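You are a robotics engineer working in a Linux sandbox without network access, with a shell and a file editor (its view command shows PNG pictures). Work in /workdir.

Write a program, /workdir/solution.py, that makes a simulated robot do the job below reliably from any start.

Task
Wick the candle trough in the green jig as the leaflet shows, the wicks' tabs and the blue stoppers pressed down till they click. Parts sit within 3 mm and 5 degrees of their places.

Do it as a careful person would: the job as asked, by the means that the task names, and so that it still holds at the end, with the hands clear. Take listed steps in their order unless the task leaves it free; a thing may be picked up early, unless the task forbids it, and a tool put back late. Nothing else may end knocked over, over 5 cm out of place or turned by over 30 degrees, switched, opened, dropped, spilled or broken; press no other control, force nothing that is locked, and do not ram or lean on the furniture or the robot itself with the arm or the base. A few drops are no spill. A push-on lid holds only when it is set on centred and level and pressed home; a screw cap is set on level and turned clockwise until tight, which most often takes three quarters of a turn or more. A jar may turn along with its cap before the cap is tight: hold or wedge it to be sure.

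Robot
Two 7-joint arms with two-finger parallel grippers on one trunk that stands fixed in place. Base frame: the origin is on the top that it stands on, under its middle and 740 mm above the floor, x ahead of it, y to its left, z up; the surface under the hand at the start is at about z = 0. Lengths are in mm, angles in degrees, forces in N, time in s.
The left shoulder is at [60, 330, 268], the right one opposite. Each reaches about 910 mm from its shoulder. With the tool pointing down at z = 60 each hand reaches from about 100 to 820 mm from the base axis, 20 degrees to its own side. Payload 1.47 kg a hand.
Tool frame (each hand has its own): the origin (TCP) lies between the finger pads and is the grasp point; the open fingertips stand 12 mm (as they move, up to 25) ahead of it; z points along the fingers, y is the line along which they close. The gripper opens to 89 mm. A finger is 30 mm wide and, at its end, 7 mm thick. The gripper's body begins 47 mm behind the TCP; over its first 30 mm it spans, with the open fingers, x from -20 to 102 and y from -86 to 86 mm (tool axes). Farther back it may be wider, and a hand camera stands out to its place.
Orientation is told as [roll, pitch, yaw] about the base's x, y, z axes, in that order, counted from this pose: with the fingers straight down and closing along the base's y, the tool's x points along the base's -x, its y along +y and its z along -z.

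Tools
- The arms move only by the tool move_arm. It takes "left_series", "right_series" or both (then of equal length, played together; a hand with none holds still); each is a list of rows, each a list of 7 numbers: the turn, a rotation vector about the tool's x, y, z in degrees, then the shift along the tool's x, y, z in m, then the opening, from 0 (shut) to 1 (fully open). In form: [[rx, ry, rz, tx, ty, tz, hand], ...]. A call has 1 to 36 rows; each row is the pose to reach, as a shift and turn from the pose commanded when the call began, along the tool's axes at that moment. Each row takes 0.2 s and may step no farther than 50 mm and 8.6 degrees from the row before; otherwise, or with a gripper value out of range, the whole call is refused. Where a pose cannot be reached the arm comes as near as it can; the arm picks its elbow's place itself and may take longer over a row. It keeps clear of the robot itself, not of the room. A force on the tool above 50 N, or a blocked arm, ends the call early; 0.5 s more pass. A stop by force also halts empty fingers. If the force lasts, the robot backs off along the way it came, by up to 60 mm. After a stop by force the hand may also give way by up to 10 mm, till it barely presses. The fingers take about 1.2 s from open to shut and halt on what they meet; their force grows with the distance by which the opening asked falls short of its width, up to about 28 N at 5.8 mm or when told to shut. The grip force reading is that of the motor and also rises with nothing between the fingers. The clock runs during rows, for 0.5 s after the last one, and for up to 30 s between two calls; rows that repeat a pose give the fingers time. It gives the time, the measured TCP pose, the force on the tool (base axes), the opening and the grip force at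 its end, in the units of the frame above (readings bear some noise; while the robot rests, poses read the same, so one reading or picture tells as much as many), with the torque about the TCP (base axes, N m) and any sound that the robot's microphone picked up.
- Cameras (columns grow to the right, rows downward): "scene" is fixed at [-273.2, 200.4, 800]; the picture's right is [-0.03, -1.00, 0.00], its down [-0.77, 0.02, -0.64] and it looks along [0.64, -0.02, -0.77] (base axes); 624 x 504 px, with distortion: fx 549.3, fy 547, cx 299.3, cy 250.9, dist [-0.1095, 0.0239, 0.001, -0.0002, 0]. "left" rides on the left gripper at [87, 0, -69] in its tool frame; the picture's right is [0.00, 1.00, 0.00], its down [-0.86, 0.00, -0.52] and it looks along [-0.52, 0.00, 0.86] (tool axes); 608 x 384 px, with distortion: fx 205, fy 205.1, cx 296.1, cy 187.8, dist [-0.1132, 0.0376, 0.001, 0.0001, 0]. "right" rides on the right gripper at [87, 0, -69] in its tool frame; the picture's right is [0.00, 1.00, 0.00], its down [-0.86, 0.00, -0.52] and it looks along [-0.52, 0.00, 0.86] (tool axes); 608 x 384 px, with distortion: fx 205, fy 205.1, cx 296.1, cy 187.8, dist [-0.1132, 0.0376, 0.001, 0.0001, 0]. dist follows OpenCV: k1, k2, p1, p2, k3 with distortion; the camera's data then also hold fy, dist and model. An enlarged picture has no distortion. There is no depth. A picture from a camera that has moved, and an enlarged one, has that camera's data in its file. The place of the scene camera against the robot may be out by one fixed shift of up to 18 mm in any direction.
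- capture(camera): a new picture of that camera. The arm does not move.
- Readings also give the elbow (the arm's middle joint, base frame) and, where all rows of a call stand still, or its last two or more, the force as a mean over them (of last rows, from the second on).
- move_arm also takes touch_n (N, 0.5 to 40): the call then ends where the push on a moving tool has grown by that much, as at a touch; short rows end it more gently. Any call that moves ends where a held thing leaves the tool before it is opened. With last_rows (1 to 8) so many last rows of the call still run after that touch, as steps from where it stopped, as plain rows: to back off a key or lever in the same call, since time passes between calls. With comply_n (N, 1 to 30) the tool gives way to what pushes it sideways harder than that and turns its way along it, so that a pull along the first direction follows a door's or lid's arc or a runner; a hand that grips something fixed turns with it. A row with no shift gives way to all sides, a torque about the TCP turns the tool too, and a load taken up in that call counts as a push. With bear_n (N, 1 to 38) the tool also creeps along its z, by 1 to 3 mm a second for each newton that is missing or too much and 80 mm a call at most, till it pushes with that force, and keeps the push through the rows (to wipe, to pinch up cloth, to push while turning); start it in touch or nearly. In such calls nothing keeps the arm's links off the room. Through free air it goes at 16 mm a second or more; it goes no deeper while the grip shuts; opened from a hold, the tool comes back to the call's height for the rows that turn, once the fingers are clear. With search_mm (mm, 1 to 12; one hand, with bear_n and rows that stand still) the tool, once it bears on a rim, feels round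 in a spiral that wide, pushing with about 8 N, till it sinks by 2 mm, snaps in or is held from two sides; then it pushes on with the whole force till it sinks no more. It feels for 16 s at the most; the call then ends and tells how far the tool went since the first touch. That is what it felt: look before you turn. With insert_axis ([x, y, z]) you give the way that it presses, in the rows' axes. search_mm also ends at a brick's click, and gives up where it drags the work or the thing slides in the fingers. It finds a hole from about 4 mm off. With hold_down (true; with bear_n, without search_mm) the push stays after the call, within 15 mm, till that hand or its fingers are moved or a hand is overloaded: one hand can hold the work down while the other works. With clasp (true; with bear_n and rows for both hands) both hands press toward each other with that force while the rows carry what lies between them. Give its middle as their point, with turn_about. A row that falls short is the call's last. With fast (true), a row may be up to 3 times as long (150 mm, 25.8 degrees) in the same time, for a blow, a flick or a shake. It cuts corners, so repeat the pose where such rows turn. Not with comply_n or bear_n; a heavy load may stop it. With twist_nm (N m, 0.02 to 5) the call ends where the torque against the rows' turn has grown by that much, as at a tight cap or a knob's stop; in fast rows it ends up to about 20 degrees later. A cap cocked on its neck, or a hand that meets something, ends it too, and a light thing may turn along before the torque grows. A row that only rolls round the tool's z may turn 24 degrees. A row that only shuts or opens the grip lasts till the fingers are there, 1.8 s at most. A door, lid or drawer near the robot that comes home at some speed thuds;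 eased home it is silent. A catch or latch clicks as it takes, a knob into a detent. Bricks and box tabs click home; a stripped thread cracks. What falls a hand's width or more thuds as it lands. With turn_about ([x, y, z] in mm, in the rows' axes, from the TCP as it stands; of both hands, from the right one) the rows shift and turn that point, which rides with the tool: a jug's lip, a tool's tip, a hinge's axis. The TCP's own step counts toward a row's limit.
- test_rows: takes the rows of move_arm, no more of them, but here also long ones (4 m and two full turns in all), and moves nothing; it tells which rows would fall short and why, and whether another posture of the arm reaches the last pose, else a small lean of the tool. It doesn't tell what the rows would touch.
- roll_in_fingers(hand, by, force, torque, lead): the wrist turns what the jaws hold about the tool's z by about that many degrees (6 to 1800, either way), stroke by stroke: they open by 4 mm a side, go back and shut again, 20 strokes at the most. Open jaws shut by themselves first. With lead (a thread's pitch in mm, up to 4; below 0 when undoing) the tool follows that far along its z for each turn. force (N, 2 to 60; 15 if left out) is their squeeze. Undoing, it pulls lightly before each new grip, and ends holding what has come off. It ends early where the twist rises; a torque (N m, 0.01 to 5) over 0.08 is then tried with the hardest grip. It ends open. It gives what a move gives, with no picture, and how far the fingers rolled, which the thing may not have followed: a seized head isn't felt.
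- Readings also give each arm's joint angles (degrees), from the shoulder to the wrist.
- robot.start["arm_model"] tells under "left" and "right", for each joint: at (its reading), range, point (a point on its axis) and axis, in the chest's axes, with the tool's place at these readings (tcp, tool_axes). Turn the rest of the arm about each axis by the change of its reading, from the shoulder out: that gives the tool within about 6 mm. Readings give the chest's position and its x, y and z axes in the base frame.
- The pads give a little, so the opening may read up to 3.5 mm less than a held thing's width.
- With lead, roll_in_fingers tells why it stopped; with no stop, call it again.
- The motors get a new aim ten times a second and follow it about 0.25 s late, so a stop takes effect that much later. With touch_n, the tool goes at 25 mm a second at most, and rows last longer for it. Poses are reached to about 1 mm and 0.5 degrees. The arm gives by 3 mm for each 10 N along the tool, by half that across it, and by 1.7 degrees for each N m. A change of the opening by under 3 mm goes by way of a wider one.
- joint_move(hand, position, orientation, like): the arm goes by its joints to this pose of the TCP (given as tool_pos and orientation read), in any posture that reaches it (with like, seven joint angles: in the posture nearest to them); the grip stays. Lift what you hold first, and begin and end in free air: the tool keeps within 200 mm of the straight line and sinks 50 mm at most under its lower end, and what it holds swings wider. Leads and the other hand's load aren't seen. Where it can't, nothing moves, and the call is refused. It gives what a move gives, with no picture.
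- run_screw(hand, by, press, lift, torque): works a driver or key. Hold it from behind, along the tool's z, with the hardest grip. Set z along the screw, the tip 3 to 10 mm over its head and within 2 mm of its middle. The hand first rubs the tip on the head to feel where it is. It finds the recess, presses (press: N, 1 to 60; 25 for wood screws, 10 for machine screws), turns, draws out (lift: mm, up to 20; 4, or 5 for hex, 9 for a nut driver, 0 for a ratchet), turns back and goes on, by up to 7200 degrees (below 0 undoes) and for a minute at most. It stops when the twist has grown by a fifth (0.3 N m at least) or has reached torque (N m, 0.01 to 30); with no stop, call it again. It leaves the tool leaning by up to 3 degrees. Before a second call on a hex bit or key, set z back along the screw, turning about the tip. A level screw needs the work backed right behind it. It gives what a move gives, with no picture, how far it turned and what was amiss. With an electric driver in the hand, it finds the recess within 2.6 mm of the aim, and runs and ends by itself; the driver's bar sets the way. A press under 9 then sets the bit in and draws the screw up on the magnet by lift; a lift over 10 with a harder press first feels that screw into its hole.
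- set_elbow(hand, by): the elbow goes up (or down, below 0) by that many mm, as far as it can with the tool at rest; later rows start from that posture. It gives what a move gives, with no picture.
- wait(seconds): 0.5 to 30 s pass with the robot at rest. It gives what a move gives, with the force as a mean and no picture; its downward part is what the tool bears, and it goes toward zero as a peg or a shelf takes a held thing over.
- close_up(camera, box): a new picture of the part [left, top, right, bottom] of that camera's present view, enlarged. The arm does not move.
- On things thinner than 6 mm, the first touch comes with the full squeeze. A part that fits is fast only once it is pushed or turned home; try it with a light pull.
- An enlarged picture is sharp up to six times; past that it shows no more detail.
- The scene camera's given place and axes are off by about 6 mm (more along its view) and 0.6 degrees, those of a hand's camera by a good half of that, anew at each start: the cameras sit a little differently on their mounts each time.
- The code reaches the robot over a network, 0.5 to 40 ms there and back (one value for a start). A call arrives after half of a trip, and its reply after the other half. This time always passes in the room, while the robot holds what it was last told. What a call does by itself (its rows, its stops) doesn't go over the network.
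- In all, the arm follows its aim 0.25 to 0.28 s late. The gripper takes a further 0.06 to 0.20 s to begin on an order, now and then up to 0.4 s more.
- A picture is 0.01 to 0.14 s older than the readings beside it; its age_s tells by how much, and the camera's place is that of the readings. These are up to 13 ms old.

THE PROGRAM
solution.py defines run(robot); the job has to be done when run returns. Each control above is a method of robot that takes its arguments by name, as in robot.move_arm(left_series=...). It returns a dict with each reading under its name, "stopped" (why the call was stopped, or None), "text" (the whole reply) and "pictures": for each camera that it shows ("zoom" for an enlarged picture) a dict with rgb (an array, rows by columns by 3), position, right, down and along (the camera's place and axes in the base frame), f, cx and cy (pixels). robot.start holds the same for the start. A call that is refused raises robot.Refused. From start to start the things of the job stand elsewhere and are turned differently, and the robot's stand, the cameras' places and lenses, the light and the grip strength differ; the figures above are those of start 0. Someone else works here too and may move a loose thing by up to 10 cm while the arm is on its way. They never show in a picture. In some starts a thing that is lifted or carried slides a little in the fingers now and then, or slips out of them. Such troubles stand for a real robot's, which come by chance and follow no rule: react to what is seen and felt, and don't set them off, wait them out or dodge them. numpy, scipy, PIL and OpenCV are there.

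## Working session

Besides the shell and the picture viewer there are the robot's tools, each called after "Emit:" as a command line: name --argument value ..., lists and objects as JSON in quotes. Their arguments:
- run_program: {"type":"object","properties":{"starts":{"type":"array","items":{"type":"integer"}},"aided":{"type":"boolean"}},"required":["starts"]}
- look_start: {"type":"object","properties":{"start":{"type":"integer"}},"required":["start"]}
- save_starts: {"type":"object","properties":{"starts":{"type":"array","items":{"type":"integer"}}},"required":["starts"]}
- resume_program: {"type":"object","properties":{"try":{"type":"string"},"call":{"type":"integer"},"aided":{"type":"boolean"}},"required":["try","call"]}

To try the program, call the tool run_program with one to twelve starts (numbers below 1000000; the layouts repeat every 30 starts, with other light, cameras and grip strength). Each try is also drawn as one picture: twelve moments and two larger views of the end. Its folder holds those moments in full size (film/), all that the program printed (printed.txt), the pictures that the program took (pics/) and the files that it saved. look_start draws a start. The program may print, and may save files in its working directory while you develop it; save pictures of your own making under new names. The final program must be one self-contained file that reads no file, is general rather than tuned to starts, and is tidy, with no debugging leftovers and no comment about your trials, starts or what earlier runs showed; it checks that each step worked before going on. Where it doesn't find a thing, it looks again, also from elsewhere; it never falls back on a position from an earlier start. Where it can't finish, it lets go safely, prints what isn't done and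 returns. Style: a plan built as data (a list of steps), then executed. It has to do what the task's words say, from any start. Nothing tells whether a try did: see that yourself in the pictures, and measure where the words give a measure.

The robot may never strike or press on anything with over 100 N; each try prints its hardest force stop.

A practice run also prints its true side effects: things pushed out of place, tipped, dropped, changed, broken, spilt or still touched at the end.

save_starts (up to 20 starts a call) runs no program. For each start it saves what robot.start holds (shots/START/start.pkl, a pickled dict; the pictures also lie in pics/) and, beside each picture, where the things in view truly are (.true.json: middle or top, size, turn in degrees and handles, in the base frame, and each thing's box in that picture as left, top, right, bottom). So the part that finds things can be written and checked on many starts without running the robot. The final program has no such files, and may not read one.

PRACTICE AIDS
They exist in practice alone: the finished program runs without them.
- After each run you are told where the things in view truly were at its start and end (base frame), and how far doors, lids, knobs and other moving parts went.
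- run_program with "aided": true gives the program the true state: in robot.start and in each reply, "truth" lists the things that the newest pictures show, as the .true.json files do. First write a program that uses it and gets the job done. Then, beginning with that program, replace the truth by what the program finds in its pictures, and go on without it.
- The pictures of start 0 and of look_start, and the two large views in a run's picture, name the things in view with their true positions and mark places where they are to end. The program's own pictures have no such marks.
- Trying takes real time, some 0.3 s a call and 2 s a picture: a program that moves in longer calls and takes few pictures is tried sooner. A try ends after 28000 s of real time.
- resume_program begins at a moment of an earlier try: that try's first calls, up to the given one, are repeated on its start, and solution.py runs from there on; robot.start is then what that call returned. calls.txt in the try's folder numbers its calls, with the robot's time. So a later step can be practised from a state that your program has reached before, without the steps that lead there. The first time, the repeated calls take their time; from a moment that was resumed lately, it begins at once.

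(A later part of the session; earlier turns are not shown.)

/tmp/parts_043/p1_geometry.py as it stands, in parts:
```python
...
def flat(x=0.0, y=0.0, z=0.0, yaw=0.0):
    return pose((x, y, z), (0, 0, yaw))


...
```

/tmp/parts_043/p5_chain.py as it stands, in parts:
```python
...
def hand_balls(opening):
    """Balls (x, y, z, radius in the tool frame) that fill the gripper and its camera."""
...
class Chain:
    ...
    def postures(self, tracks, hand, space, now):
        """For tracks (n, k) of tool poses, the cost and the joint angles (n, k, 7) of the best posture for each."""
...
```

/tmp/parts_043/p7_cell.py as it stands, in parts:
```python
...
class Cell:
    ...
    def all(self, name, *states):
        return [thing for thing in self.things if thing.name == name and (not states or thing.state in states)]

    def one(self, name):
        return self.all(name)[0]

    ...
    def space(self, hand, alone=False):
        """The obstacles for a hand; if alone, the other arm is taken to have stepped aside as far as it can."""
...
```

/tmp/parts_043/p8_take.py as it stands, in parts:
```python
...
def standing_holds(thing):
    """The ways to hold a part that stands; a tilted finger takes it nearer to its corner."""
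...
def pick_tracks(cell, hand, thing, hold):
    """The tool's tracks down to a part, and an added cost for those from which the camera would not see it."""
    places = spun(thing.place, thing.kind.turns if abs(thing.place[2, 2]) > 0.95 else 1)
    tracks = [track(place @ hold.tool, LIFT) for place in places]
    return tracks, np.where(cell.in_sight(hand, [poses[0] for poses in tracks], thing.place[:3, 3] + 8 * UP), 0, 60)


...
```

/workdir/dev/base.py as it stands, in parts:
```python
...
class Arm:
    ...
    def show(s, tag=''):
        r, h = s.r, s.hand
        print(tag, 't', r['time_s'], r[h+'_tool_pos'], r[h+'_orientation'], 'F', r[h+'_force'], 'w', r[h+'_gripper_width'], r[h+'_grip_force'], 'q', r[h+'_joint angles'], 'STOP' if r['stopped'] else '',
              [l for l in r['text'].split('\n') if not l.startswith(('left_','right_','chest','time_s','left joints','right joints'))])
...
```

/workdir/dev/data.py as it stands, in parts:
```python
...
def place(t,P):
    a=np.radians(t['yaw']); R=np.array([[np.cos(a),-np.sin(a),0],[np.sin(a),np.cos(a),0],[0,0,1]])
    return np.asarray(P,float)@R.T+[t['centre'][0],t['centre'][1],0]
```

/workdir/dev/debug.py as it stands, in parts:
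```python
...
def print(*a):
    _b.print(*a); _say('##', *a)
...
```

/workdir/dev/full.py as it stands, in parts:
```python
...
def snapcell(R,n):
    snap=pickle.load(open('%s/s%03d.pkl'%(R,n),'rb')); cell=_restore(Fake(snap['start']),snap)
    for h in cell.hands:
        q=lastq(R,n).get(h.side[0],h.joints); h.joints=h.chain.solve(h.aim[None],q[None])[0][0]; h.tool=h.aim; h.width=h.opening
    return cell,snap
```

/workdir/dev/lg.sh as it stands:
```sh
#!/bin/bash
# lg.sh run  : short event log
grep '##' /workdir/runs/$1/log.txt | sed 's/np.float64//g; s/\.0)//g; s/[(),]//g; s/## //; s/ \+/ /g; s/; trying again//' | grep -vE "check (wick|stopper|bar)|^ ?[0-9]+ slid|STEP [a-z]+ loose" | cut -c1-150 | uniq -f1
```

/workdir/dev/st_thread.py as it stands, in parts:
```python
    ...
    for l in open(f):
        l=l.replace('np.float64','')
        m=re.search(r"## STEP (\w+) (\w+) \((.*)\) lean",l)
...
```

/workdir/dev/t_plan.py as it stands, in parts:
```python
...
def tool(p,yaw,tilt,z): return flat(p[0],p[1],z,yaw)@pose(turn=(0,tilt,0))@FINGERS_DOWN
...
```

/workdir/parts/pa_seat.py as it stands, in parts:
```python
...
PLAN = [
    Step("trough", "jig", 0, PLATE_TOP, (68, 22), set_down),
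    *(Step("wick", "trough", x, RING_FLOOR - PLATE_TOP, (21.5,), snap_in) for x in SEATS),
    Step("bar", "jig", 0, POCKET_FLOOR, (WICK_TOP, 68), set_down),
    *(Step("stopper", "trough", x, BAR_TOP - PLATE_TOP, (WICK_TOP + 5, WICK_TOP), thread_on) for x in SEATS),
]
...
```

Emit:
run_program --starts '[60,61,62,64,65,66,68,69,71,75,76,27]' --aided true

```text
start 60: the program ran to its end; ended at 874 s after 671 calls; force stops 0; side effects: none; picture: runs/046_start60/film.png
truly, at the start (base frame, mm): candle trough middle [565.0, 360.0, 23.0], turned -95.0 degrees; centring bar middle [376.0, 417.0, 16.0], turned -140.0 degrees; trough wick middle [160.0, 1.0, 51.0], turned -109.0 degrees; wick stopper middle [147.0, 175.0, 18.0], turned -130.0 degrees; trough wick middle [146.0, -41.0, 51.0], turned -109.0 degrees; wick stopper middle [117.0, 142.0, 18.0], turned -130.0 degrees; wick stopper middle [87.0, 109.0, 18.0], turned -130.0 degrees; leaflet middle [429.0, -7.0, 133.0], turned -138.0 degrees; bar rest middle [368.0, 427.0, 6.0], turned -140.0 degrees; wick holder middle [146.0, -41.0, 7.0], turned -109.0 degrees
truly, at the end (base frame, mm): candle trough middle [328.0, 204.0, 35.0], turned -135.0 degrees; centring bar middle [328.0, 204.0, 62.0], turned -135.0 degrees; trough wick middle [289.0, 165.0, 62.0], turned -73.0 degrees; wick stopper middle [289.0, 165.0, 70.0], turned -75.0 degrees; trough wick middle [328.0, 204.0, 62.0], turned -76.0 degrees; wick stopper middle [328.0, 204.0, 70.0], turned -91.0 degrees; trough wick middle [366.0, 243.0, 62.0], turned -46.0 degrees; wick stopper middle [366.0, 243.0, 70.0], turned -108.0 degrees; leaflet middle [429.0, -7.0, 133.0], turned -138.0 degrees; bar rest middle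 [368.0, 427.0, 6.0], turned -140.0 degrees; stopper holder middle [117.0, 142.0, 7.0], turned -132.0 degrees; wick holder middle [146.0, -40.0, 7.0], turned -109.0 degrees
a stopper is not in its place; trying again
The trough is wicked.
real time 877

start 61: the program ran to its end; ended at 563 s after 447 calls; force stops 0; side effects: none; picture: runs/046_start61/film.png
truly, at the start (base frame, mm): candle trough middle [169.0, 25.0, 23.0], turned -29.0 degrees; centring bar middle [-12.0, -117.0, 16.0], turned -49.0 degrees; trough wick middle [542.0, -268.0, 51.0], turned -65.0 degrees; wick stopper middle [232.0, -387.0, 18.0], turned -7.0 degrees; trough wick middle [561.0, -309.0, 51.0], turned -65.0 degrees; wick stopper middle [276.0, -394.0, 18.0], turned -7.0 degrees; trough wick middle [580.0, -350.0, 51.0], turned -65.0 degrees; wick stopper middle [321.0, -401.0, 18.0], turned -7.0 degrees; leaflet middle [548.0, 20.0, 133.0], turned -48.0 degrees; stopper holder middle [276.0, -394.0, 7.0], turned -9.0 degrees; wick holder middle [561.0, -309.0, 7.0], turned -65.0 degrees
truly, at the end (base frame, mm): candle trough middle [292.0, -168.0, 35.0], turned -45.0 degrees; centring bar middle [291.0, -167.0, 62.0], turned -45.0 degrees; trough wick middle [330.0, -207.0, 62.0], turned -45.0 degrees; wick stopper middle [330.0, -206.0, 70.0], turned 51.0 degrees; trough wick middle [292.0, -168.0, 62.0], turned -45.0 degrees; wick stopper middle [291.0, -167.0, 70.0], turned 28.0 degrees; trough wick middle [253.0, -128.0, 62.0], turned -16.0 degrees; wick stopper middle [253.0, -128.0, 70.0], turned 23.0 degrees; stopper holder middle [276.0, -394.0, 7.0], turned -9.0 degrees; leaflet middle [548.0, 20.0, 133.0], turned -48.0 degrees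; wick holder middle [560.0, -309.0, 7.0], turned -66.0 degrees; bar rest middle [-22.0, -126.0, 6.0], turned -49.0 degrees
The trough is wicked.
real time 548

start 62: the program ran to its end; ended at 687 s after 566 calls; force stops 0; side effects: none; picture: runs/046_start62/film.png
truly, at the start (base frame, mm): candle trough middle [576.0, 392.0, 23.0], turned -155.0 degrees; centring bar middle [434.0, 446.0, 16.0], turned -136.0 degrees; trough wick middle [268.0, 47.0, 51.0], turned -141.0 degrees; wick stopper middle [134.0, 235.0, 18.0], turned -107.0 degrees; trough wick middle [234.0, 19.0, 51.0], turned -141.0 degrees; wick stopper middle [119.0, 193.0, 18.0], turned -107.0 degrees; trough wick middle [199.0, -10.0, 51.0], turned -141.0 degrees; wick stopper middle [105.0, 150.0, 18.0], turned -107.0 degrees; leaflet middle [554.0, -8.0, 133.0], turned -145.0 degrees; bar rest middle [425.0, 455.0, 6.0], turned -136.0 degrees; wick holder middle [234.0, 19.0, 7.0], turned -141.0 degrees
truly, at the end (base frame, mm): candle trough middle [327.0, 202.0, 35.0], turned -135.0 degrees; centring bar middle [327.0, 203.0, 62.0], turned -135.0 degrees; trough wick middle [288.0, 164.0, 62.0], turned -136.0 degrees; wick stopper middle [288.0, 164.0, 70.0], turned -102.0 degrees; trough wick middle [327.0, 202.0, 62.0], turned -106.0 degrees; wick stopper middle [327.0, 203.0, 70.0], turned -179.0 degrees; trough wick middle [366.0, 241.0, 62.0], turned -105.0 degrees; wick stopper middle [366.0, 241.0, 70.0], turned -60.0 degrees; wick holder middle [233.0, 19.0, 7.0], turned -141.0 degrees; stopper holder middle [119.0, 193.0, 7.0], turned -109.0 degrees; leaflet middle [554.0, -8.0, 133.0], turned -145.0 degrees; bar rest middle [425.0,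 455.0, 6.0], turned -136.0 degrees
The trough is wicked.
real time 695

start 64: the program ran to its end; ended at 1397 s after 1029 calls; force stops 0; side effects: none; picture: runs/046_start64/film.png
truly, at the start (base frame, mm): candle trough middle [556.0, 303.0, 23.0], turned -110.0 degrees; centring bar middle [336.0, 450.0, 16.0], turned -121.0 degrees; trough wick middle [246.0, 45.0, 51.0], turned -159.0 degrees; wick stopper middle [123.0, 202.0, 18.0], turned -104.0 degrees; trough wick middle [204.0, 29.0, 51.0], turned -159.0 degrees; wick stopper middle [111.0, 159.0, 18.0], turned -104.0 degrees; trough wick middle [162.0, 13.0, 51.0], turned -159.0 degrees; wick stopper middle [99.0, 116.0, 18.0], turned -104.0 degrees; leaflet middle [520.0, -28.0, 133.0], turned -143.0 degrees; bar rest middle [325.0, 457.0, 6.0], turned -121.0 degrees
truly, at the end (base frame, mm): candle trough middle [328.0, 203.0, 35.0], turned -135.0 degrees; centring bar middle [328.0, 203.0, 62.0], turned -135.0 degrees; trough wick middle [289.0, 164.0, 62.0], turned -136.0 degrees; wick stopper middle [289.0, 164.0, 70.0], turned -26.0 degrees; trough wick middle [328.0, 203.0, 62.0], turned -135.0 degrees; wick stopper middle [367.0, 242.0, 70.0], turned -114.0 degrees; trough wick middle [367.0, 242.0, 62.0], turned -105.0 degrees; wick stopper middle [328.0, 203.0, 70.0], turned -63.0 degrees; leaflet middle [520.0, -28.0, 133.0], turned -143.0 degrees; wick holder middle [204.0, 30.0, 7.0], turned -159.0 degrees; stopper holder middle [111.0, 159.0, 7.0], turned -106.0 degrees; bar rest middle [325.0, 457.0, 6.0], turned -121.0 degrees
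the stopper left the fingers; trying again
a stopper is not in its place; trying again
a stopper is not in its place; trying again
The trough is wicked.
real time 1337

start 65: the program ran to its end; ended at 821 s after 613 calls; force stops 0; side effects: none; picture: runs/046_start65/film.png
truly, at the start (base frame, mm): candle trough middle [606.0, 388.0, 23.0], turned -150.0 degrees; centring bar middle [354.0, 448.0, 16.0], turned -136.0 degrees; trough wick middle [255.0, 25.0, 51.0], turned -124.0 degrees; wick stopper middle [148.0, 216.0, 18.0], turned -112.0 degrees; trough wick middle [231.0, -12.0, 51.0], turned -124.0 degrees; wick stopper middle [130.0, 175.0, 18.0], turned -112.0 degrees; trough wick middle [206.0, -50.0, 51.0], turned -124.0 degrees; wick stopper middle [112.0, 134.0, 18.0], turned -112.0 degrees; bar rest middle [345.0, 458.0, 6.0], turned -136.0 degrees; leaflet middle [610.0, 29.0, 133.0], turned -132.0 degrees; wick holder middle [231.0, -12.0, 7.0], turned -124.0 degrees
truly, at the end (base frame, mm): candle trough middle [327.0, 203.0, 35.0], turned -135.0 degrees; centring bar middle [327.0, 203.0, 62.0], turned -135.0 degrees; trough wick middle [288.0, 164.0, 62.0], turned -135.0 degrees; wick stopper middle [366.0, 242.0, 70.0], turned -131.0 degrees; trough wick middle [327.0, 203.0, 62.0], turned -106.0 degrees; wick stopper middle [288.0, 164.0, 70.0], turned -3.0 degrees; trough wick middle [366.0, 242.0, 62.0], turned -140.0 degrees; wick stopper middle [327.0, 203.0, 70.0], turned -8.0 degrees; stopper holder middle [130.0, 175.0, 7.0], turned -114.0 degrees; wick holder middle [230.0, -12.0, 7.0], turned -124.0 degrees; leaflet middle [610.0, 29.0, 133.0], turned -132.0 degrees; bar rest middle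 [345.0, 458.0, 6.0], turned -136.0 degrees
DROPPED wick; trying again
DROPPED wick; trying again
DROPPED stopper; trying again
DROPPED stopper; trying again
The trough is wicked.
real time 822

start 66: the program ran to its end; ended at 1140 s after 780 calls; force stops 0; side effects: none; picture: runs/046_start66/film.png
truly, at the start (base frame, mm): candle trough middle [590.0, 341.0, 23.0], turned -115.0 degrees; centring bar middle [378.0, 487.0, 16.0], turned -103.0 degrees; trough wick middle [214.0, 41.0, 51.0], turned -114.0 degrees; wick stopper middle [151.0, 177.0, 18.0], turned -164.0 degrees; trough wick middle [195.0, -1.0, 51.0], turned -114.0 degrees; wick stopper middle [107.0, 166.0, 18.0], turned -164.0 degrees; trough wick middle [177.0, -42.0, 51.0], turned -114.0 degrees; wick stopper middle [64.0, 155.0, 18.0], turned -164.0 degrees; leaflet middle [488.0, -34.0, 133.0], turned -146.0 degrees; bar rest middle [365.0, 490.0, 6.0], turned -103.0 degrees; wick holder middle [195.0, -1.0, 7.0], turned -114.0 degrees
truly, at the end (base frame, mm): candle trough middle [327.0, 203.0, 35.0], turned -135.0 degrees; centring bar middle [327.0, 203.0, 62.0], turned -135.0 degrees; trough wick middle [366.0, 241.0, 62.0], turned -135.0 degrees; wick stopper middle [366.0, 242.0, 70.0], turned -163.0 degrees; trough wick middle [288.0, 164.0, 62.0], turned 176.0 degrees; wick stopper middle [288.0, 164.0, 70.0], turned -59.0 degrees; trough wick middle [327.0, 203.0, 62.0], turned 72.0 degrees; wick stopper middle [327.0, 203.0, 70.0], turned -88.0 degrees; stopper holder middle [107.0, 166.0, 7.0], turned -166.0 degrees; leaflet middle [488.0, -34.0, 133.0], turned -146.0 degrees; wick holder middle [195.0, -1.0, 7.0], turned -114.0 degrees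; bar rest middle [365.0, 490.0, 6.0], turned -103.0 degrees
DROPPED wick; trying again
DROPPED wick; trying again
DROPPED stopper; trying again
DROPPED stopper; trying again
The trough is wicked.
real time 1064

start 68: the program ran to its end; ended at 1159 s after 779 calls; force stops 0; side effects: none; picture: runs/046_start68/film.png
truly, at the start (base frame, mm): candle trough middle [633.0, 340.0, 23.0], turned -111.0 degrees; centring bar middle [475.0, 478.0, 16.0], turned -123.0 degrees; trough wick middle [205.0, -33.0, 51.0], turned -165.0 degrees; wick stopper middle [139.0, 170.0, 18.0], turned -161.0 degrees; trough wick middle [162.0, -45.0, 51.0], turned -165.0 degrees; wick stopper middle [96.0, 157.0, 18.0], turned -161.0 degrees; trough wick middle [118.0, -56.0, 51.0], turned -165.0 degrees; wick stopper middle [53.0, 144.0, 18.0], turned -161.0 degrees; bar rest middle [464.0, 485.0, 6.0], turned -123.0 degrees; leaflet middle [621.0, 57.0, 133.0], turned -134.0 degrees; wick holder middle [162.0, -45.0, 7.0], turned -165.0 degrees
truly, at the end (base frame, mm): candle trough middle [327.0, 203.0, 35.0], turned -135.0 degrees; centring bar middle [327.0, 203.0, 62.0], turned -135.0 degrees; trough wick middle [366.0, 242.0, 62.0], turned -166.0 degrees; wick stopper middle [366.0, 241.0, 70.0], turned 135.0 degrees; trough wick middle [288.0, 164.0, 62.0], turned 141.0 degrees; wick stopper middle [288.0, 164.0, 70.0], turned -140.0 degrees; trough wick middle [327.0, 203.0, 62.0], turned -111.0 degrees; wick stopper middle [327.0, 203.0, 70.0], turned 53.0 degrees; stopper holder middle [96.0, 157.0, 7.0], turned -163.0 degrees; leaflet middle [621.0, 57.0, 133.0], turned -134.0 degrees; wick holder middle [162.0, -42.0, 7.0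], turned -166.0 degrees; bar rest middle [464.0, 485.0, 6.0], turned -123.0 degrees
DROPPED wick; trying again
DROPPED wick; trying again
the wick left the fingers; trying again
DROPPED stopper; trying again
DROPPED stopper; trying again
The trough is wicked.
real time 1180

start 69: the program ran to its end; ended at 1003 s after 716 calls; force stops 0; side effects: none; picture: runs/046_start69/film.png
truly, at the start (base frame, mm): candle trough middle [518.0, 281.0, 23.0], turned -128.0 degrees; centring bar middle [365.0, 459.0, 16.0], turned -152.0 degrees; trough wick middle [246.0, 41.0, 51.0], turned -161.0 degrees; wick stopper middle [169.0, 163.0, 18.0], turned -144.0 degrees; trough wick middle [203.0, 26.0, 51.0], turned -161.0 degrees; wick stopper middle [132.0, 138.0, 18.0], turned -144.0 degrees; trough wick middle [161.0, 11.0, 51.0], turned -161.0 degrees; wick stopper middle [94.0, 113.0, 18.0], turned -144.0 degrees; leaflet middle [524.0, -28.0, 133.0], turned -140.0 degrees; bar rest middle [359.0, 470.0, 6.0], turned -152.0 degrees; wick holder middle [203.0, 26.0, 7.0], turned -161.0 degrees
truly, at the end (base frame, mm): candle trough middle [327.0, 203.0, 35.0], turned -135.0 degrees; centring bar middle [327.0, 203.0, 62.0], turned -135.0 degrees; trough wick middle [366.0, 242.0, 62.0], turned -135.0 degrees; wick stopper middle [288.0, 164.0, 70.0], turned 166.0 degrees; trough wick middle [288.0, 164.0, 62.0], turned 180.0 degrees; wick stopper middle [327.0, 203.0, 70.0], turned 165.0 degrees; trough wick middle [327.0, 203.0, 62.0], turned 166.0 degrees; wick stopper middle [366.0, 242.0, 70.0], turned -74.0 degrees; wick holder middle [203.0, 25.0, 7.0], turned -161.0 degrees; stopper holder middle [132.0, 138.0, 7.0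], turned -146.0 degrees; leaflet middle [524.0, -28.0, 133.0], turned -140.0 degrees; bar rest middle [359.0, 470.0, 6.0], turned -152.0 degrees
the wick left the fingers; trying again
DROPPED wick; trying again
DROPPED wick; trying again
the wick is not where it was; trying again
the wick left the fingers; trying again
DROPPED stopper; trying again
DROPPED stopper; trying again
The trough is wicked.
real time 954

start 71: the program ran to its end; ended at 1050 s after 760 calls; force stops 0; side effects: none; picture: runs/046_start71/film.png
truly, at the start (base frame, mm): candle trough middle [537.0, 310.0, 23.0], turned -146.0 degrees; centring bar middle [353.0, 418.0, 16.0], turned -142.0 degrees; trough wick middle [237.0, -48.0, 51.0], turned -131.0 degrees; wick stopper middle [169.0, 131.0, 18.0], turned -99.0 degrees; trough wick middle [207.0, -81.0, 51.0], turned -131.0 degrees; wick stopper middle [160.0, 87.0, 18.0], turned -99.0 degrees; trough wick middle [177.0, -115.0, 51.0], turned -131.0 degrees; wick stopper middle [151.0, 43.0, 18.0], turned -99.0 degrees; leaflet middle [593.0, 56.0, 133.0], turned -137.0 degrees; bar rest middle [344.0, 428.0, 6.0], turned -142.0 degrees; wick holder middle [207.0, -81.0, 7.0], turned -131.0 degrees; stopper holder middle [160.0, 87.0, 7.0], turned -102.0 degrees
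truly, at the end (base frame, mm): candle trough middle [328.0, 203.0, 35.0], turned -135.0 degrees; centring bar middle [328.0, 203.0, 62.0], turned -135.0 degrees; trough wick middle [367.0, 242.0, 62.0], turned -136.0 degrees; wick stopper middle [367.0, 242.0, 70.0], turned -170.0 degrees; trough wick middle [289.0, 164.0, 62.0], turned 95.0 degrees; wick stopper middle [289.0, 164.0, 70.0], turned 65.0 degrees; trough wick middle [328.0, 203.0, 62.0], turned 103.0 degrees; wick stopper middle [328.0, 203.0, 70.0], turned -37.0 degrees; stopper holder middle [161.0, 86.0, 7.0], turned -102.0 degrees; bar rest middle [344.0, 428.0, 6.0], turned -142.0 degrees; leaflet middle [593.0, 56.0, 133.0], turned -137.0 degrees; wick holder middle [208.0, -82.0, 7.0], turned -131.0 degrees
DROPPED wick; trying again
DROPPED wick; trying again
the wick left the fingers; trying again
DROPPED stopper; trying again
DROPPED stopper; trying again
The trough is wicked.
real time 1040

start 75: the program ran to its end; ended at 912 s after 661 calls; force stops 0; side effects: none; picture: runs/046_start75/film.png
truly, at the start (base frame, mm): candle trough middle [539.0, 342.0, 23.0], turned -128.0 degrees; centring bar middle [464.0, 491.0, 16.0], turned -120.0 degrees; trough wick middle [341.0, 36.0, 51.0], turned -142.0 degrees; wick stopper middle [186.0, 199.0, 18.0], turned -143.0 degrees; trough wick middle [306.0, 9.0, 51.0], turned -142.0 degrees; wick stopper middle [148.0, 173.0, 18.0], turned -143.0 degrees; trough wick middle [270.0, -19.0, 51.0], turned -142.0 degrees; wick stopper middle [111.0, 148.0, 18.0], turned -143.0 degrees; leaflet middle [551.0, -20.0, 133.0], turned -129.0 degrees; wick holder middle [306.0, 9.0, 7.0], turned -142.0 degrees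; bar rest middle [452.0, 498.0, 6.0], turned -120.0 degrees; stopper holder middle [148.0, 173.0, 7.0], turned -145.0 degrees
truly, at the end (base frame, mm): candle trough middle [328.0, 203.0, 35.0], turned -135.0 degrees; centring bar middle [328.0, 203.0, 62.0], turned -135.0 degrees; trough wick middle [367.0, 242.0, 62.0], turned 166.0 degrees; wick stopper middle [328.0, 203.0, 70.0], turned 177.0 degrees; trough wick middle [289.0, 164.0, 62.0], turned -23.0 degrees; wick stopper middle [367.0, 242.0, 70.0], turned 145.0 degrees; trough wick middle [328.0, 203.0, 62.0], turned -38.0 degrees; wick stopper middle [289.0, 164.0, 70.0], turned 8.0 degrees; wick holder middle [305.0, 8.0, 7.0], turned -142.0 degrees; stopper holder middle [148.0, 173.0, 7.0], turned -145.0 degrees; leaflet middle [551.0, -20.0, 133.0], turned -129.0 degrees; bar rest middle [452.0, 498.0, 6.0], turned -120.0 degrees
DROPPED wick; trying again
DROPPED wick; trying again
DROPPED stopper; trying again
DROPPED stopper; trying again
The trough is wicked.
real time 921

start 76: the program ran to its end; ended at 1856 s after 1252 calls; force stops 0; side effects: none; picture: runs/046_start76/film.png
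truly, at the start (base frame, mm): candle trough middle [460.0, 275.0, 23.0], turned -140.0 degrees; centring bar middle [389.0, 429.0, 16.0], turned -140.0 degrees; trough wick middle [136.0, -97.0, 51.0], turned -143.0 degrees; wick stopper middle [-5.0, 112.0, 18.0], turned -136.0 degrees; trough wick middle [100.0, -124.0, 51.0], turned -143.0 degrees; wick stopper middle [-38.0, 82.0, 18.0], turned -136.0 degrees; trough wick middle [64.0, -151.0, 51.0], turned -143.0 degrees; wick stopper middle [-72.0, 52.0, 18.0], turned -136.0 degrees; leaflet middle [469.0, -37.0, 133.0], turned -146.0 degrees; wick holder middle [100.0, -124.0, 7.0], turned -143.0 degrees
truly, at the end (base frame, mm): candle trough middle [257.0, 132.0, 35.0], turned -135.0 degrees; centring bar middle [257.0, 132.0, 62.0], turned -135.0 degrees; trough wick middle [296.0, 171.0, 62.0], turned -136.0 degrees; wick stopper middle [296.0, 171.0, 70.0], turned -151.0 degrees; trough wick middle [257.0, 132.0, 62.0], turned 1.0 degrees; wick stopper middle [257.0, 132.0, 70.0], turned -50.0 degrees; trough wick middle [218.0, 93.0, 62.0], turned 61.0 degrees; wick stopper middle [218.0, 93.0, 70.0], turned -45.0 degrees; leaflet middle [469.0, -37.0, 133.0], turned -146.0 degrees; stopper holder middle [-38.0, 82.0, 7.0], turned -138.0 degrees; bar rest middle [381.0, 439.0, 6.0], turned -140.0 degrees; wick holder middle [63.0, -173.0, 7.0], turned -147.0 degrees
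DROPPED wick; trying again
the wick left the fingers; trying again
DROPPED wick; trying again
the fingers met something on the way to the wick; trying again
the wick left the fingers; trying again
the wick is not where it was; trying again
no hand can take the wick and seat it; trying again
no hand can take the stopper and seat it; trying again
DROPPED stopper; trying again
DROPPED stopper; trying again
no hand can take the stopper and seat it; trying again
The trough is wicked.
real time 1622

start 27: the program ran to its end; ended at 964 s after 711 calls; force stops 0; side effects: none; picture: runs/046_start27/film.png
truly, at the start (base frame, mm): candle trough middle [562.0, 342.0, 23.0], turned -149.0 degrees; centring bar middle [388.0, 494.0, 16.0], turned -132.0 degrees; trough wick middle [203.0, -25.0, 51.0], turned -151.0 degrees; wick stopper middle [104.0, 227.0, 18.0], turned -119.0 degrees; trough wick middle [163.0, -47.0, 51.0], turned -151.0 degrees; wick stopper middle [81.0, 188.0, 18.0], turned -119.0 degrees; trough wick middle [124.0, -69.0, 51.0], turned -151.0 degrees; wick stopper middle [57.0, 150.0, 18.0], turned -119.0 degrees; leaflet middle [624.0, 67.0, 133.0], turned -140.0 degrees; bar rest middle [378.0, 503.0, 6.0], turned -132.0 degrees; stopper holder middle [81.0, 188.0, 7.0], turned -121.0 degrees; wick holder middle [163.0, -47.0, 7.0], turned -151.0 degrees
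truly, at the end (base frame, mm): candle trough middle [328.0, 203.0, 35.0], turned -135.0 degrees; centring bar middle [328.0, 203.0, 62.0], turned -135.0 degrees; trough wick middle [328.0, 203.0, 62.0], turned -164.0 degrees; wick stopper middle [289.0, 164.0, 70.0], turned -138.0 degrees; trough wick middle [366.0, 242.0, 62.0], turned -164.0 degrees; wick stopper middle [328.0, 203.0, 70.0], turned -163.0 degrees; trough wick middle [289.0, 164.0, 62.0], turned -2.0 degrees; wick stopper middle [367.0, 242.0, 70.0], turned -145.0 degrees; stopper holder middle [81.0, 188.0, 7.0], turned -121.0 degrees; leaflet middle [624.0, 67.0, 133.0], turned -140.0 degrees; wick holder middle [163.0, -48.0, 7.0], turned -151.0 degrees; bar rest middle [378.0, 503.0, 6.0], turned -132.0 degrees
DROPPED wick; trying again
DROPPED wick; trying again
the wick left the fingers; trying again
DROPPED stopper; trying again
DROPPED stopper; trying again
The trough is wicked.
real time 948
```

```bash
cd /workdir; for s in 60 61 62 64; do echo == $s; dev/lg.sh 046_start$s | grep -v look_round | cut -c1-110; done; echo == 76; dev/lg.sh 046_start76 | cut -c1-130
```

```text
== 60
 0 mode 0.0 SEED=1 # every stopper is aimed with a s
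 346 thread [2.05 0.33 0. ] 1 False
 356 POP at call 248
 357 thread [2.05 0.33 0. ] 2 False
 370 POP at call 263
 374 thread [2.05 0.33 0. ] 3 False
 383 POP at call 276
 389 thread [2.05 0.33 0. ] 3 True
 444 thread [-2.4 0.1 0. ] 0 True
 509 POP at call 394
 515 thread [ 2.94 -0.31 0. ] 0 True
 543 a stopper is not in its place
 585 stray stopper False lost [288.67 164.41 70. ] lean 0 truth [288.0 193.0 65.0]
 628 stray stopper False lost [288.67 164.41 70. ] lean 0 truth [288.0 193.0 65.0]
 669 stray stopper True fallen [287.29 192.97 65.72] lean 104 truth [288.0 193.0 65.0]
 676 STEP stopper fallen 1 'left' 10 0 -0 -0 lean 90 n 29 open 27
 746 stray stopper True fallen [462.59 379.99 7.87] lean 91 truth [463.0 380.0 7.0]
 750 STEP stopper fallen 0 'left' 7 -0 -7 1 lean 0 n 12 open 27
 788 thread [ 2.94 -0.31 0. ] 2 False
 790 POP at call 592
 803 thread [ 2.94 -0.31 0. ] 3 False
 817 thread [ 2.94 -0.31 0. ] 4 False
 831 POP at call 632
 837 thread [ 2.94 -0.31 0. ] 4 True
 877 The trough is wicked.
 877 real time 877
== 61
 0 mode 0.0 SEED=2 # every stopper is aimed with a s
 355 thread [ 2.35 -0.38 0. ] 1 False
 370 thread [ 2.35 -0.38 0. ] 2 False
 378 POP at call 262
 384 thread [ 2.35 -0.38 0. ] 3 False
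 385 POP at call 270
 402 thread [ 2.35 -0.38 0. ] 3 True
 424 POP at call 315
 432 POP at call 326
 473 thread [-2.53 0.21 0. ] 0 True
 518 thread [ 2.04 -0.41 0. ] 0 True
 519 POP at call 416
 548 The trough is wicked.
 548 real time 548
== 62
 0 mode 0.0 SEED=3 # every stopper is aimed with a s
 339 thread [-2.31 -0.41 0. ] 0 True
 349 POP at call 239
 426 thread [1.88 0.17 0. ] 1 False
 440 thread [1.88 0.17 0. ] 2 False
 455 thread [1.88 0.17 0. ] 3 False
 469 thread [1.88 0.17 0. ] 4 False
 471 POP at call 347
 477 thread [1.88 0.17 0. ] 5 False
 496 thread [1.88 0.17 0. ] 5 True
 497 POP at call 374
 553 thread [ 2.49 -0.12 0. ] 1 False
 555 POP at call 428
 561 thread [ 2.49 -0.12 0. ] 2 False
 568 POP at call 441
 576 thread [ 2.49 -0.12 0. ] 3 False
 577 POP at call 450
 592 thread [ 2.49 -0.12 0. ] 4 False
 602 POP at call 472
 610 thread [ 2.49 -0.12 0. ] 5 False
 612 POP at call 481
 618 POP at call 486
 627 thread [ 2.49 -0.12 0. ] 6 False
 629 POP at call 495
 646 thread [ 2.49 -0.12 0. ] 7 False
 648 POP at call 517
 661 thread [ 2.49 -0.12 0. ] 7 True
 695 The trough is wicked.
 695 real time 695
== 64
 0 mode 0.0 SEED=4 # every stopper is aimed with a s
 339 the stopper left the fingers
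 377 stray stopper True fallen [ 91.07 112.43 21.79] lean 89 truth [91.0 112.0 21.0]
 442 POP at call 306
 442 thread [2.63 0.44 0. ] 0 True
 460 a stopper is not in its place
 500 stray stopper True fallen [353.49 254.51 65.22] lean 130 truth [354.0 255.0 64.0]
 511 STEP stopper fallen 1 'right' 8 0 6 -0 lean 90 n 26 open 27
 593 stray stopper True fallen [419.99 420.04 9.83] lean 178 truth [420.0 420.0 9.0]
 596 STEP stopper fallen 2 'left' 7 -0 7 -2 lean 90 n 28 open 27
 661 stray stopper True fallen [493.84 465.42 10.1 ] lean 179 truth [494.0 465.0 9.0]
 664 STEP stopper fallen 2 'left' 5 0 9 -2 lean 90 n 28 open 27
 726 stray stopper True fallen [443.2 643.64 8.51] lean 89 truth [443.0 644.0 7.0]
 727 STEP stopper fallen 0 'left' 7 -0 -7 2 lean 0 n 12 open 27
 768 thread [2.63 0.44 0. ] 2 False
 770 POP at call 535
 781 thread [2.63 0.44 0. ] 3 False
 783 POP at call 548
 805 thread [2.63 0.44 0. ] 4 False
 806 POP at call 571
 820 POP at call 586
 824 thread [2.63 0.44 0. ] 4 True
 886 thread [ 2.72 -0.37 0. ] 0 True
 887 POP at call 647
 907 a stopper is not in its place
 950 stray stopper True fallen [434.61 108.83 8.39] lean 90 truth [435.0 109.0 7.0]
 956 STEP stopper fallen 1 'left' 0 -10 -0 1 lean 90 n 28 open 27
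1030 stray stopper True fallen [423.07 396.59 7.85] lean 91 truth [423.0 397.0 7.0]
1032 STEP stopper fallen 0 'left' 7 -0 -7 1 lean 0 n 12 open 27
1060 POP at call 774
1063 thread [-2.33 0.36 0. ] 1 True
1092 STEP stopper fallen 1 'left' -0 10 0 1 lean 90 n 26 open 27
1162 stray stopper True fallen [465.1 380.38 7.88] lean 89 truth [465.0 380.0 7.0]
1164 STEP stopper fallen 0 'left' 7 -0 -7 2 lean 0 n 12 open 27
1191 thread [ 2.72 -0.37 0. ] 2 False
1193 POP at call 867
1206 thread [ 2.72 -0.37 0. ] 3 False
1208 POP at call 884
1220 thread [ 2.72 -0.37 0. ] 4 False
1229 thread [ 2.72 -0.37 0. ] 5 False
1238 POP at call 916
1244 thread [ 2.72 -0.37 0. ] 6 False
1245 POP at call 923
1259 thread [ 2.72 -0.37 0. ] 7 False
1261 POP at call 941
1274 thread [ 2.72 -0.37 0. ] 8 False
1276 POP at call 961
1286 thread [ 2.72 -0.37 0. ] 8 True
1297 POP at call 986
1337 The trough is wicked.
1337 real time 1337
== 76
 0 mode 0.0 SEED=7 # the first two wicks and the fir
 141 DROPPED wick
 167 look_round h101 [ 45.02 -150.31 0. ] 110 4
 189 look_round h115 [ 15.92 -100.24 10. ] 65.0 4
 191 stray wick True fallen [ 17.05 -102.41 13.31] lean 104 truth [17.0 -102.0 12.0]
 209 the wick left the fingers
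 229 look_round h144 [ 99.74 -124.22 0. ] 110 4
 246 look_round h157 [ 99.24 -123.22 10. ] 65.0 4
 247 stray wick True loose [ 99.8 -124.01 51. ] lean 0 truth [100.0 -124.0 51.0]
 269 DROPPED wick
 286 look_round h187 [ 106.78 -126.61 0. ] 110 4
 320 look_round h201 [ 50.17 -114.5 10. ] 65.0 4
 323 stray wick True fallen [ 50.96 -114.84 17.89] lean 89 truth [51.0 -115.0 17.0]
 397 STEP wick fallen 1 'left' -9 -0 5 6 lean 90 n 9 open 24
 443 look_round h292 [640. 340. 0.] 110 4
 457 look_round h305 [609.1 309.01 10. ] 65.0 4
 459 stray wick True fallen [609.88 309.36 6.45] lean 95 truth [610.0 309.0 5.0]
 461 STEP wick fallen 0 'left' -6 0 -8 5 lean 0 n 32 open 24
 473 the fingers met something on the way to the wick
 490 look_round h331 [642.56 340.02 0. ] 110 4
 505 look_round h344 [602.39 349.95 10. ] 65.0 4
 509 stray wick True fallen [610.07 309.48 6.35] lean 95 truth [610.0 309.0 5.0]
 513 STEP wick fallen 0 'left' -6 -0 -8 4 lean 0 n 32 open 24
 555 the wick left the fingers
 569 look_round h393 [719.76 279.42 0. ] 110 4
 585 look_round h407 [608.94 360.36 10. ] 65.0 4
 589 stray wick True fallen [602.94 350.37 6.62] lean 95 truth [603.0 350.0 6.0]
 592 STEP wick fallen 0 'right' 7 -0 -7 7 lean 0 n 32 open 9.5
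 606 the wick is not where it was
 624 look_round h433 [ 95.3 -122.47 0. ] 110 4
 645 look_round h449 [ 17.94 -180.8 10. ] 65.0 4
 646 stray wick False lost [ 50.96 -114.84 17.89] lean 89 truth [295.0 171.0 62.0]
 662 look_round h464 [ 95.3 -122.47 0. ] 200 4
 680 look_round h479 [295.48 -49.64 10. ] 65.0 4
 681 stray wick True fallen [367.59 9.11 6.33] lean 89 truth [295.0 171.0 62.0]
 684 STEP wick fallen 0 'left' 8 0 -6 5 lean 0 n 32 open 24
 782 no hand can take the wick and seat it
 805 look_round h554 [404.65 34.62 0. ] 110 4
 822 look_round h566 [515.36 160.33 10. ] 65.0 4
 823 stray wick False lost [367.59 9.11 6.33] lean 89 truth [257.0 132.0 62.0]
 839 look_round h580 [404.65 34.62 0. ] 200 4
 858 look_round h594 [267.63 180.79 10. ] 65.0 4
 859 stray wick False lost [367.59 9.11 6.33] lean 89 truth [257.0 132.0 62.0]
 863 look_round h597 [360. -40. 0.] 170 0
 884 look_round h613 [360. 200. 0.] 170 4
 901 look_round h628 [326.89 363.91 10. ] 65.0 4
 903 stray wick False lost [367.59 9.11 6.33] lean 89 truth [257.0 132.0 62.0]
 906 look_round h630 [600. -40. 0.] 170 0
 924 look_round h645 [600. 200. 0.] 170 4
 941 look_round h658 [414.3 383.2 10. ] 65.0 4
 942 stray wick False lost [367.59 9.11 6.33] lean 89 truth [257.0 132.0 62.0]
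 960 look_round h674 [120. -40. 0.] 170 4
 976 look_round h687 [ 30.63 -169.47 10. ] 65.0 3
 976 stray wick False lost [367.59 9.11 6.33] lean 89 truth [257.0 132.0 62.0]
 992 look_round h699 [ 360. -280. 0.] 170 3
1012 look_round h717 [ 319.96 -433.54 10. ] 65.0 3
1013 stray wick False lost [367.59 9.11 6.33] lean 89 truth [257.0 132.0 62.0]
1030 look_round h733 [120. 200. 0.] 170 4
1072 look_round h748 [-6.8 86.32 10. ] 65.0 3
1073 stray wick False lost [367.59 9.11 6.33] lean 89 truth [257.0 132.0 62.0]
1094 look_round h765 [360. 440. 0.] 170 4
1120 look_round h786 [459.51 478.22 10. ] 65.0 5
1122 stray wick False lost [367.59 9.11 6.33] lean 89 truth [257.0 132.0 62.0]
1141 look_round h803 [ 120. -280. 0.] 170 4
1161 look_round h819 [ 35.97 -273.46 10. ] 65.0 2
1162 stray wick False lost [367.59 9.11 6.33] lean 89 truth [257.0 132.0 62.0]
1181 look_round h839 [600. 440. 0.] 170 4
1199 look_round h853 [720.2 280.5 10. ] 65.0 4
1200 stray wick True loose [721.52 280.2 45. ] lean 0 truth [722.0 280.0 45.0]
1283 no hand can take the stopper and seat it
1297 look_round h943 [-74.47 51.07 0. ] 110 4
1316 DROPPED stopper
1330 look_round h976 [-34.96 75.92 0. ] 110 4
1345 look_round h992 [-38.98 89.74 10. ] 26.0 4
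1350 stray stopper True fallen [-38.23 88.76 21.75] lean 90 truth [-38.0 89.0 21.0]
1369 DROPPED stopper
1382 look_round h1028 [ -3.26 110.3 0. ] 110 4
1393 look_round h1041 [ -5.24 112.69 10. ] 26.0 4
1399 stray stopper True loose [ -4.95 112.74 18.23] lean 0 truth [-5.0 113.0 18.0]
1424 POP at call 1069
1445 POP at call 1095
1455 STEP stopper fallen 0 'right' 7 -0 -7 1 lean 0 n 12 open 27
1499 no hand can take the stopper and seat it
1547 look_round h1179 [-71.69 51.33 0. ] 110 4
1586 POP at call 1214
1622 The trough is wicked.
1622 real time 1622
```

```bash
cd /workdir; ls runs/046_start76/s*.pkl | tr '\n' ' '; grep -n "STEP stopper\|no hand" runs/046_start76/log.txt | sed 's/np.float64//g' | cut -c1-140; for d in runs/0*_start{16,46,76,106}; do echo $d; grep "STEP stopper loose\|no hand" $d/log.txt 2>/dev/null| sed 's/np.float64//g' | cut -c1-100; done 2>/dev/null | tail -40; grep -c "no hand" runs/0[34]*/printed.txt | grep -v ":0"
```

```text
runs/046_start76/s010.pkl runs/046_start76/s065.pkl runs/046_start76/s083.pkl runs/046_start76/s1014.pkl runs/046_start76/s1107.pkl runs/046_start76/s1151.pkl runs/046_start76/s1153.pkl runs/046_start76/s130.pkl runs/046_start76/s174.pkl runs/046_start76/s261.pkl runs/046_start76/s316.pkl runs/046_start76/s379.pkl runs/046_start76/s419.pkl runs/046_start76/s538.pkl runs/046_start76/s539.pkl runs/046_start76/s883.pkl runs/046_start76/s926.pkl runs/046_start76/s927.pkl runs/046_start76/s962.pkl 394: 782 ## no hand can take the wick and seat it; trying again
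669:1283 ## no hand can take the stopper and seat it; trying again
682:1299 ## STEP stopper loose (0, 'left', (-3.0), (0.0), (-10.0), (4.0)) lean 0 n 12 open 27
735:1350 ## STEP stopper loose (0, 'right', (-3.0), (0.0), (-10.0), (4.0)) lean 0 n 12 open 27
788:1399 ## STEP stopper loose (0, 'right', (3.0), (0.0), (-10.0), (4.0)) lean 0 n 12 open 27
849:1455 ## STEP stopper fallen (0, 'right', (7.0), (-0.0), (-7.0), (1.0)) lean 0 n 12 open 27
892:1499 ## no hand can take the stopper and seat it; trying again
916:1549 ## STEP stopper loose (0, 'left', (-3.0), (0.0), (-10.0), (4.0)) lean 0 n 12 open 27
runs/030_start16
1302 ## STEP stopper loose ('left', (-3.0), (0.0), (-10.0), (4.0)) lean 0
1353 ## STEP stopper loose ('left', (-3.0), (0.0), (-10.0), (4.0)) lean 0
1405 ## STEP stopper loose ('left', (0.0), (0.0), (-10.0), (3.0)) lean 0
runs/033_start46
 589 ## STEP stopper loose ('left', (-3.0), (0.0), (-10.0), (4.0)) lean 0
 713 ## STEP stopper loose ('left', (0.0), (0.0), (-10.0), (3.0)) lean 0
 842 ## STEP stopper loose ('left', (0.0), (0.0), (-10.0), (3.0)) lean 0
runs/046_start76
 782 ## no hand can take the wick and seat it; trying again
1283 ## no hand can take the stopper and seat it; trying again
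1299 ## STEP stopper loose (0, 'left', (-3.0), (0.0), (-10.0), (4.0)) lean 0 n 12 open 27
1350 ## STEP stopper loose (0, 'right', (-3.0), (0.0), (-10.0), (4.0)) lean 0 n 12 open 27
1399 ## STEP stopper loose (0, 'right', (3.0), (0.0), (-10.0), (4.0)) lean 0 n 12 open 27
1499 ## no hand can take the stopper and seat it; trying again
1549 ## STEP stopper loose (0, 'left', (-3.0), (0.0), (-10.0), (4.0)) lean 0 n 12 open 27
runs/043_start106
 300 ## STEP stopper loose (0, 'left', (-3.0), (0.0), (-10.0), (4.0)) lean 0 n 12 open 27
 353 ## STEP stopper loose (0, 'left', (-3.0), (0.0), (-10.0), (4.0)) lean 0 n 12 open 27
 400 ## STEP stopper loose (0, 'left', (0.0), (0.0), (-10.0), (3.0)) lean 0 n 12 open 27
runs/030_start12/printed.txt:14
runs/030_start15/printed.txt:14
runs/030_start19/printed.txt:14
runs/030_start3/printed.txt:14
runs/030_start9/printed.txt:14
runs/033_start43/printed.txt:13
runs/036_start43/printed.txt:11
runs/037_start102/printed.txt:13
runs/037_start92/printed.txt:7
runs/040_start218/printed.txt:14
runs/041_start98/printed.txt:12
runs/042_start98/printed.txt:7
runs/044_start27/printed.txt:12
runs/046_start76/printed.txt:3
```

```bash
cd /workdir; cat > /tmp/t76.py <<'E'
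exec(open('/workdir/dev/t_fallen.py').read().split("if __name__")[0])
for n in (926,1151):
    cell,snap=snapcell('/workdir/runs/046_start76',n)
    step=PLAN[snap['step']]
    print(n,[(t.name,t.state,t.place[:3,3].round(1)) for t in cell.things if 'stopper' in t.name], show(cell.one('stopper holder').place))
    thing=min(cell.all('stopper'),key=lambda t:t.place[0,3]); thing.state='loose'
    P0=thing.place
    for dx,dy in((0,0),(2,0),(-2,0),(0,2),(0,-2),(0,5),(0,-5),(0,10)):
      thing.place=flat(dx,dy)@P0; out=[]
      for hand in cell.hands:
        for hold in standing_holds(thing):
            tracks,extra=pick_tracks(cell,hand,thing,hold)
            c,j=hand.chain.postures(np.array(tracks),hand_balls(27),cell.space(hand,True),None)
            out.append('%s%d:%s'%(hand.side[0],round(hold.tool[2,0]*10),np.round(np.sort((c+extra)[np.isfinite(c)]))[:3]))
      print(dx,dy,' '.join(out),flush=True)
E
python /tmp/t76.py
```

```text
926 [('stopper holder', 'loose', array([-40.,  80.,   0.])), ('stopper', 'loose', array([-74.5,  51.1,  14. ])), ('stopper', 'loose', array([-40.,  80.,  14.])), ('stopper', 'loose', array([ -5.5, 108.9,  14. ]))] [-40.  80.   0.] yaw 40.00 lean 0.00
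0 0 l0:[] l-3:[] l3:[] l-5:[] l5:[] r0:[] r-3:[] r3:[] r-5:[] r5:[]
2 0 l0:[] l-3:[] l3:[] l-5:[] l5:[] r0:[] r-3:[] r3:[] r-5:[] r5:[]
-2 0 l0:[] l-3:[] l3:[] l-5:[] l5:[] r0:[] r-3:[] r3:[] r-5:[] r5:[]
0 2 l0:[] l-3:[69.] l3:[] l-5:[] l5:[] r0:[] r-3:[] r3:[] r-5:[] r5:[]
0 -2 l0:[] l-3:[] l3:[] l-5:[] l5:[] r0:[] r-3:[] r3:[] r-5:[] r5:[]
0 5 l0:[] l-3:[65.] l3:[] l-5:[65.] l5:[] r0:[] r-3:[] r3:[] r-5:[56. 58.] r5:[57.]
0 -5 l0:[] l-3:[] l3:[] l-5:[] l5:[] r0:[] r-3:[] r3:[] r-5:[] r5:[]
0 10 l0:[] l-3:[58. 60. 81.] l3:[79.] l-5:[54. 56.] l5:[] r0:[] r-3:[] r3:[] r-5:[44. 45.] r5:[44.]
1151 [('stopper holder', 'loose', array([-38.4,  81.6,  -0. ])), ('stopper', 'loose', array([-71.7,  51.3,  14. ])), ('stopper', 'seated', array([256.7, 132.2,  66. ])), ('stopper', 'seated', array([295.2, 171.4,  66. ]))] [-38.36  81.57  -0.  ] yaw 42.22 lean 0.00
0 0 l0:[] l-3:[] l3:[] l-5:[] l5:[] r0:[] r-3:[] r3:[] r-5:[] r5:[]
2 0 l0:[] l-3:[] l3:[] l-5:[] l5:[] r0:[] r-3:[] r3:[] r-5:[] r5:[]
-2 0 l0:[] l-3:[] l3:[] l-5:[] l5:[] r0:[] r-3:[] r3:[] r-5:[] r5:[]
0 2 l0:[] l-3:[68.] l3:[] l-5:[] l5:[] r0:[] r-3:[] r3:[] r-5:[] r5:[]
0 -2 l0:[] l-3:[] l3:[] l-5:[] l5:[] r0:[] r-3:[] r3:[] r-5:[] r5:[]
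0 5 l0:[] l-3:[64.] l3:[] l-5:[64.] l5:[] r0:[] r-3:[] r3:[] r-5:[56. 57.] r5:[]
0 -5 l0:[] l-3:[] l3:[] l-5:[] l5:[] r0:[] r-3:[] r3:[] r-5:[] r5:[]
0 10 l0:[] l-3:[57. 78.] l3:[75.] l-5:[53. 55.] l5:[] r0:[] r-3:[] r3:[] r-5:[44. 45.] r5:[52.]
```

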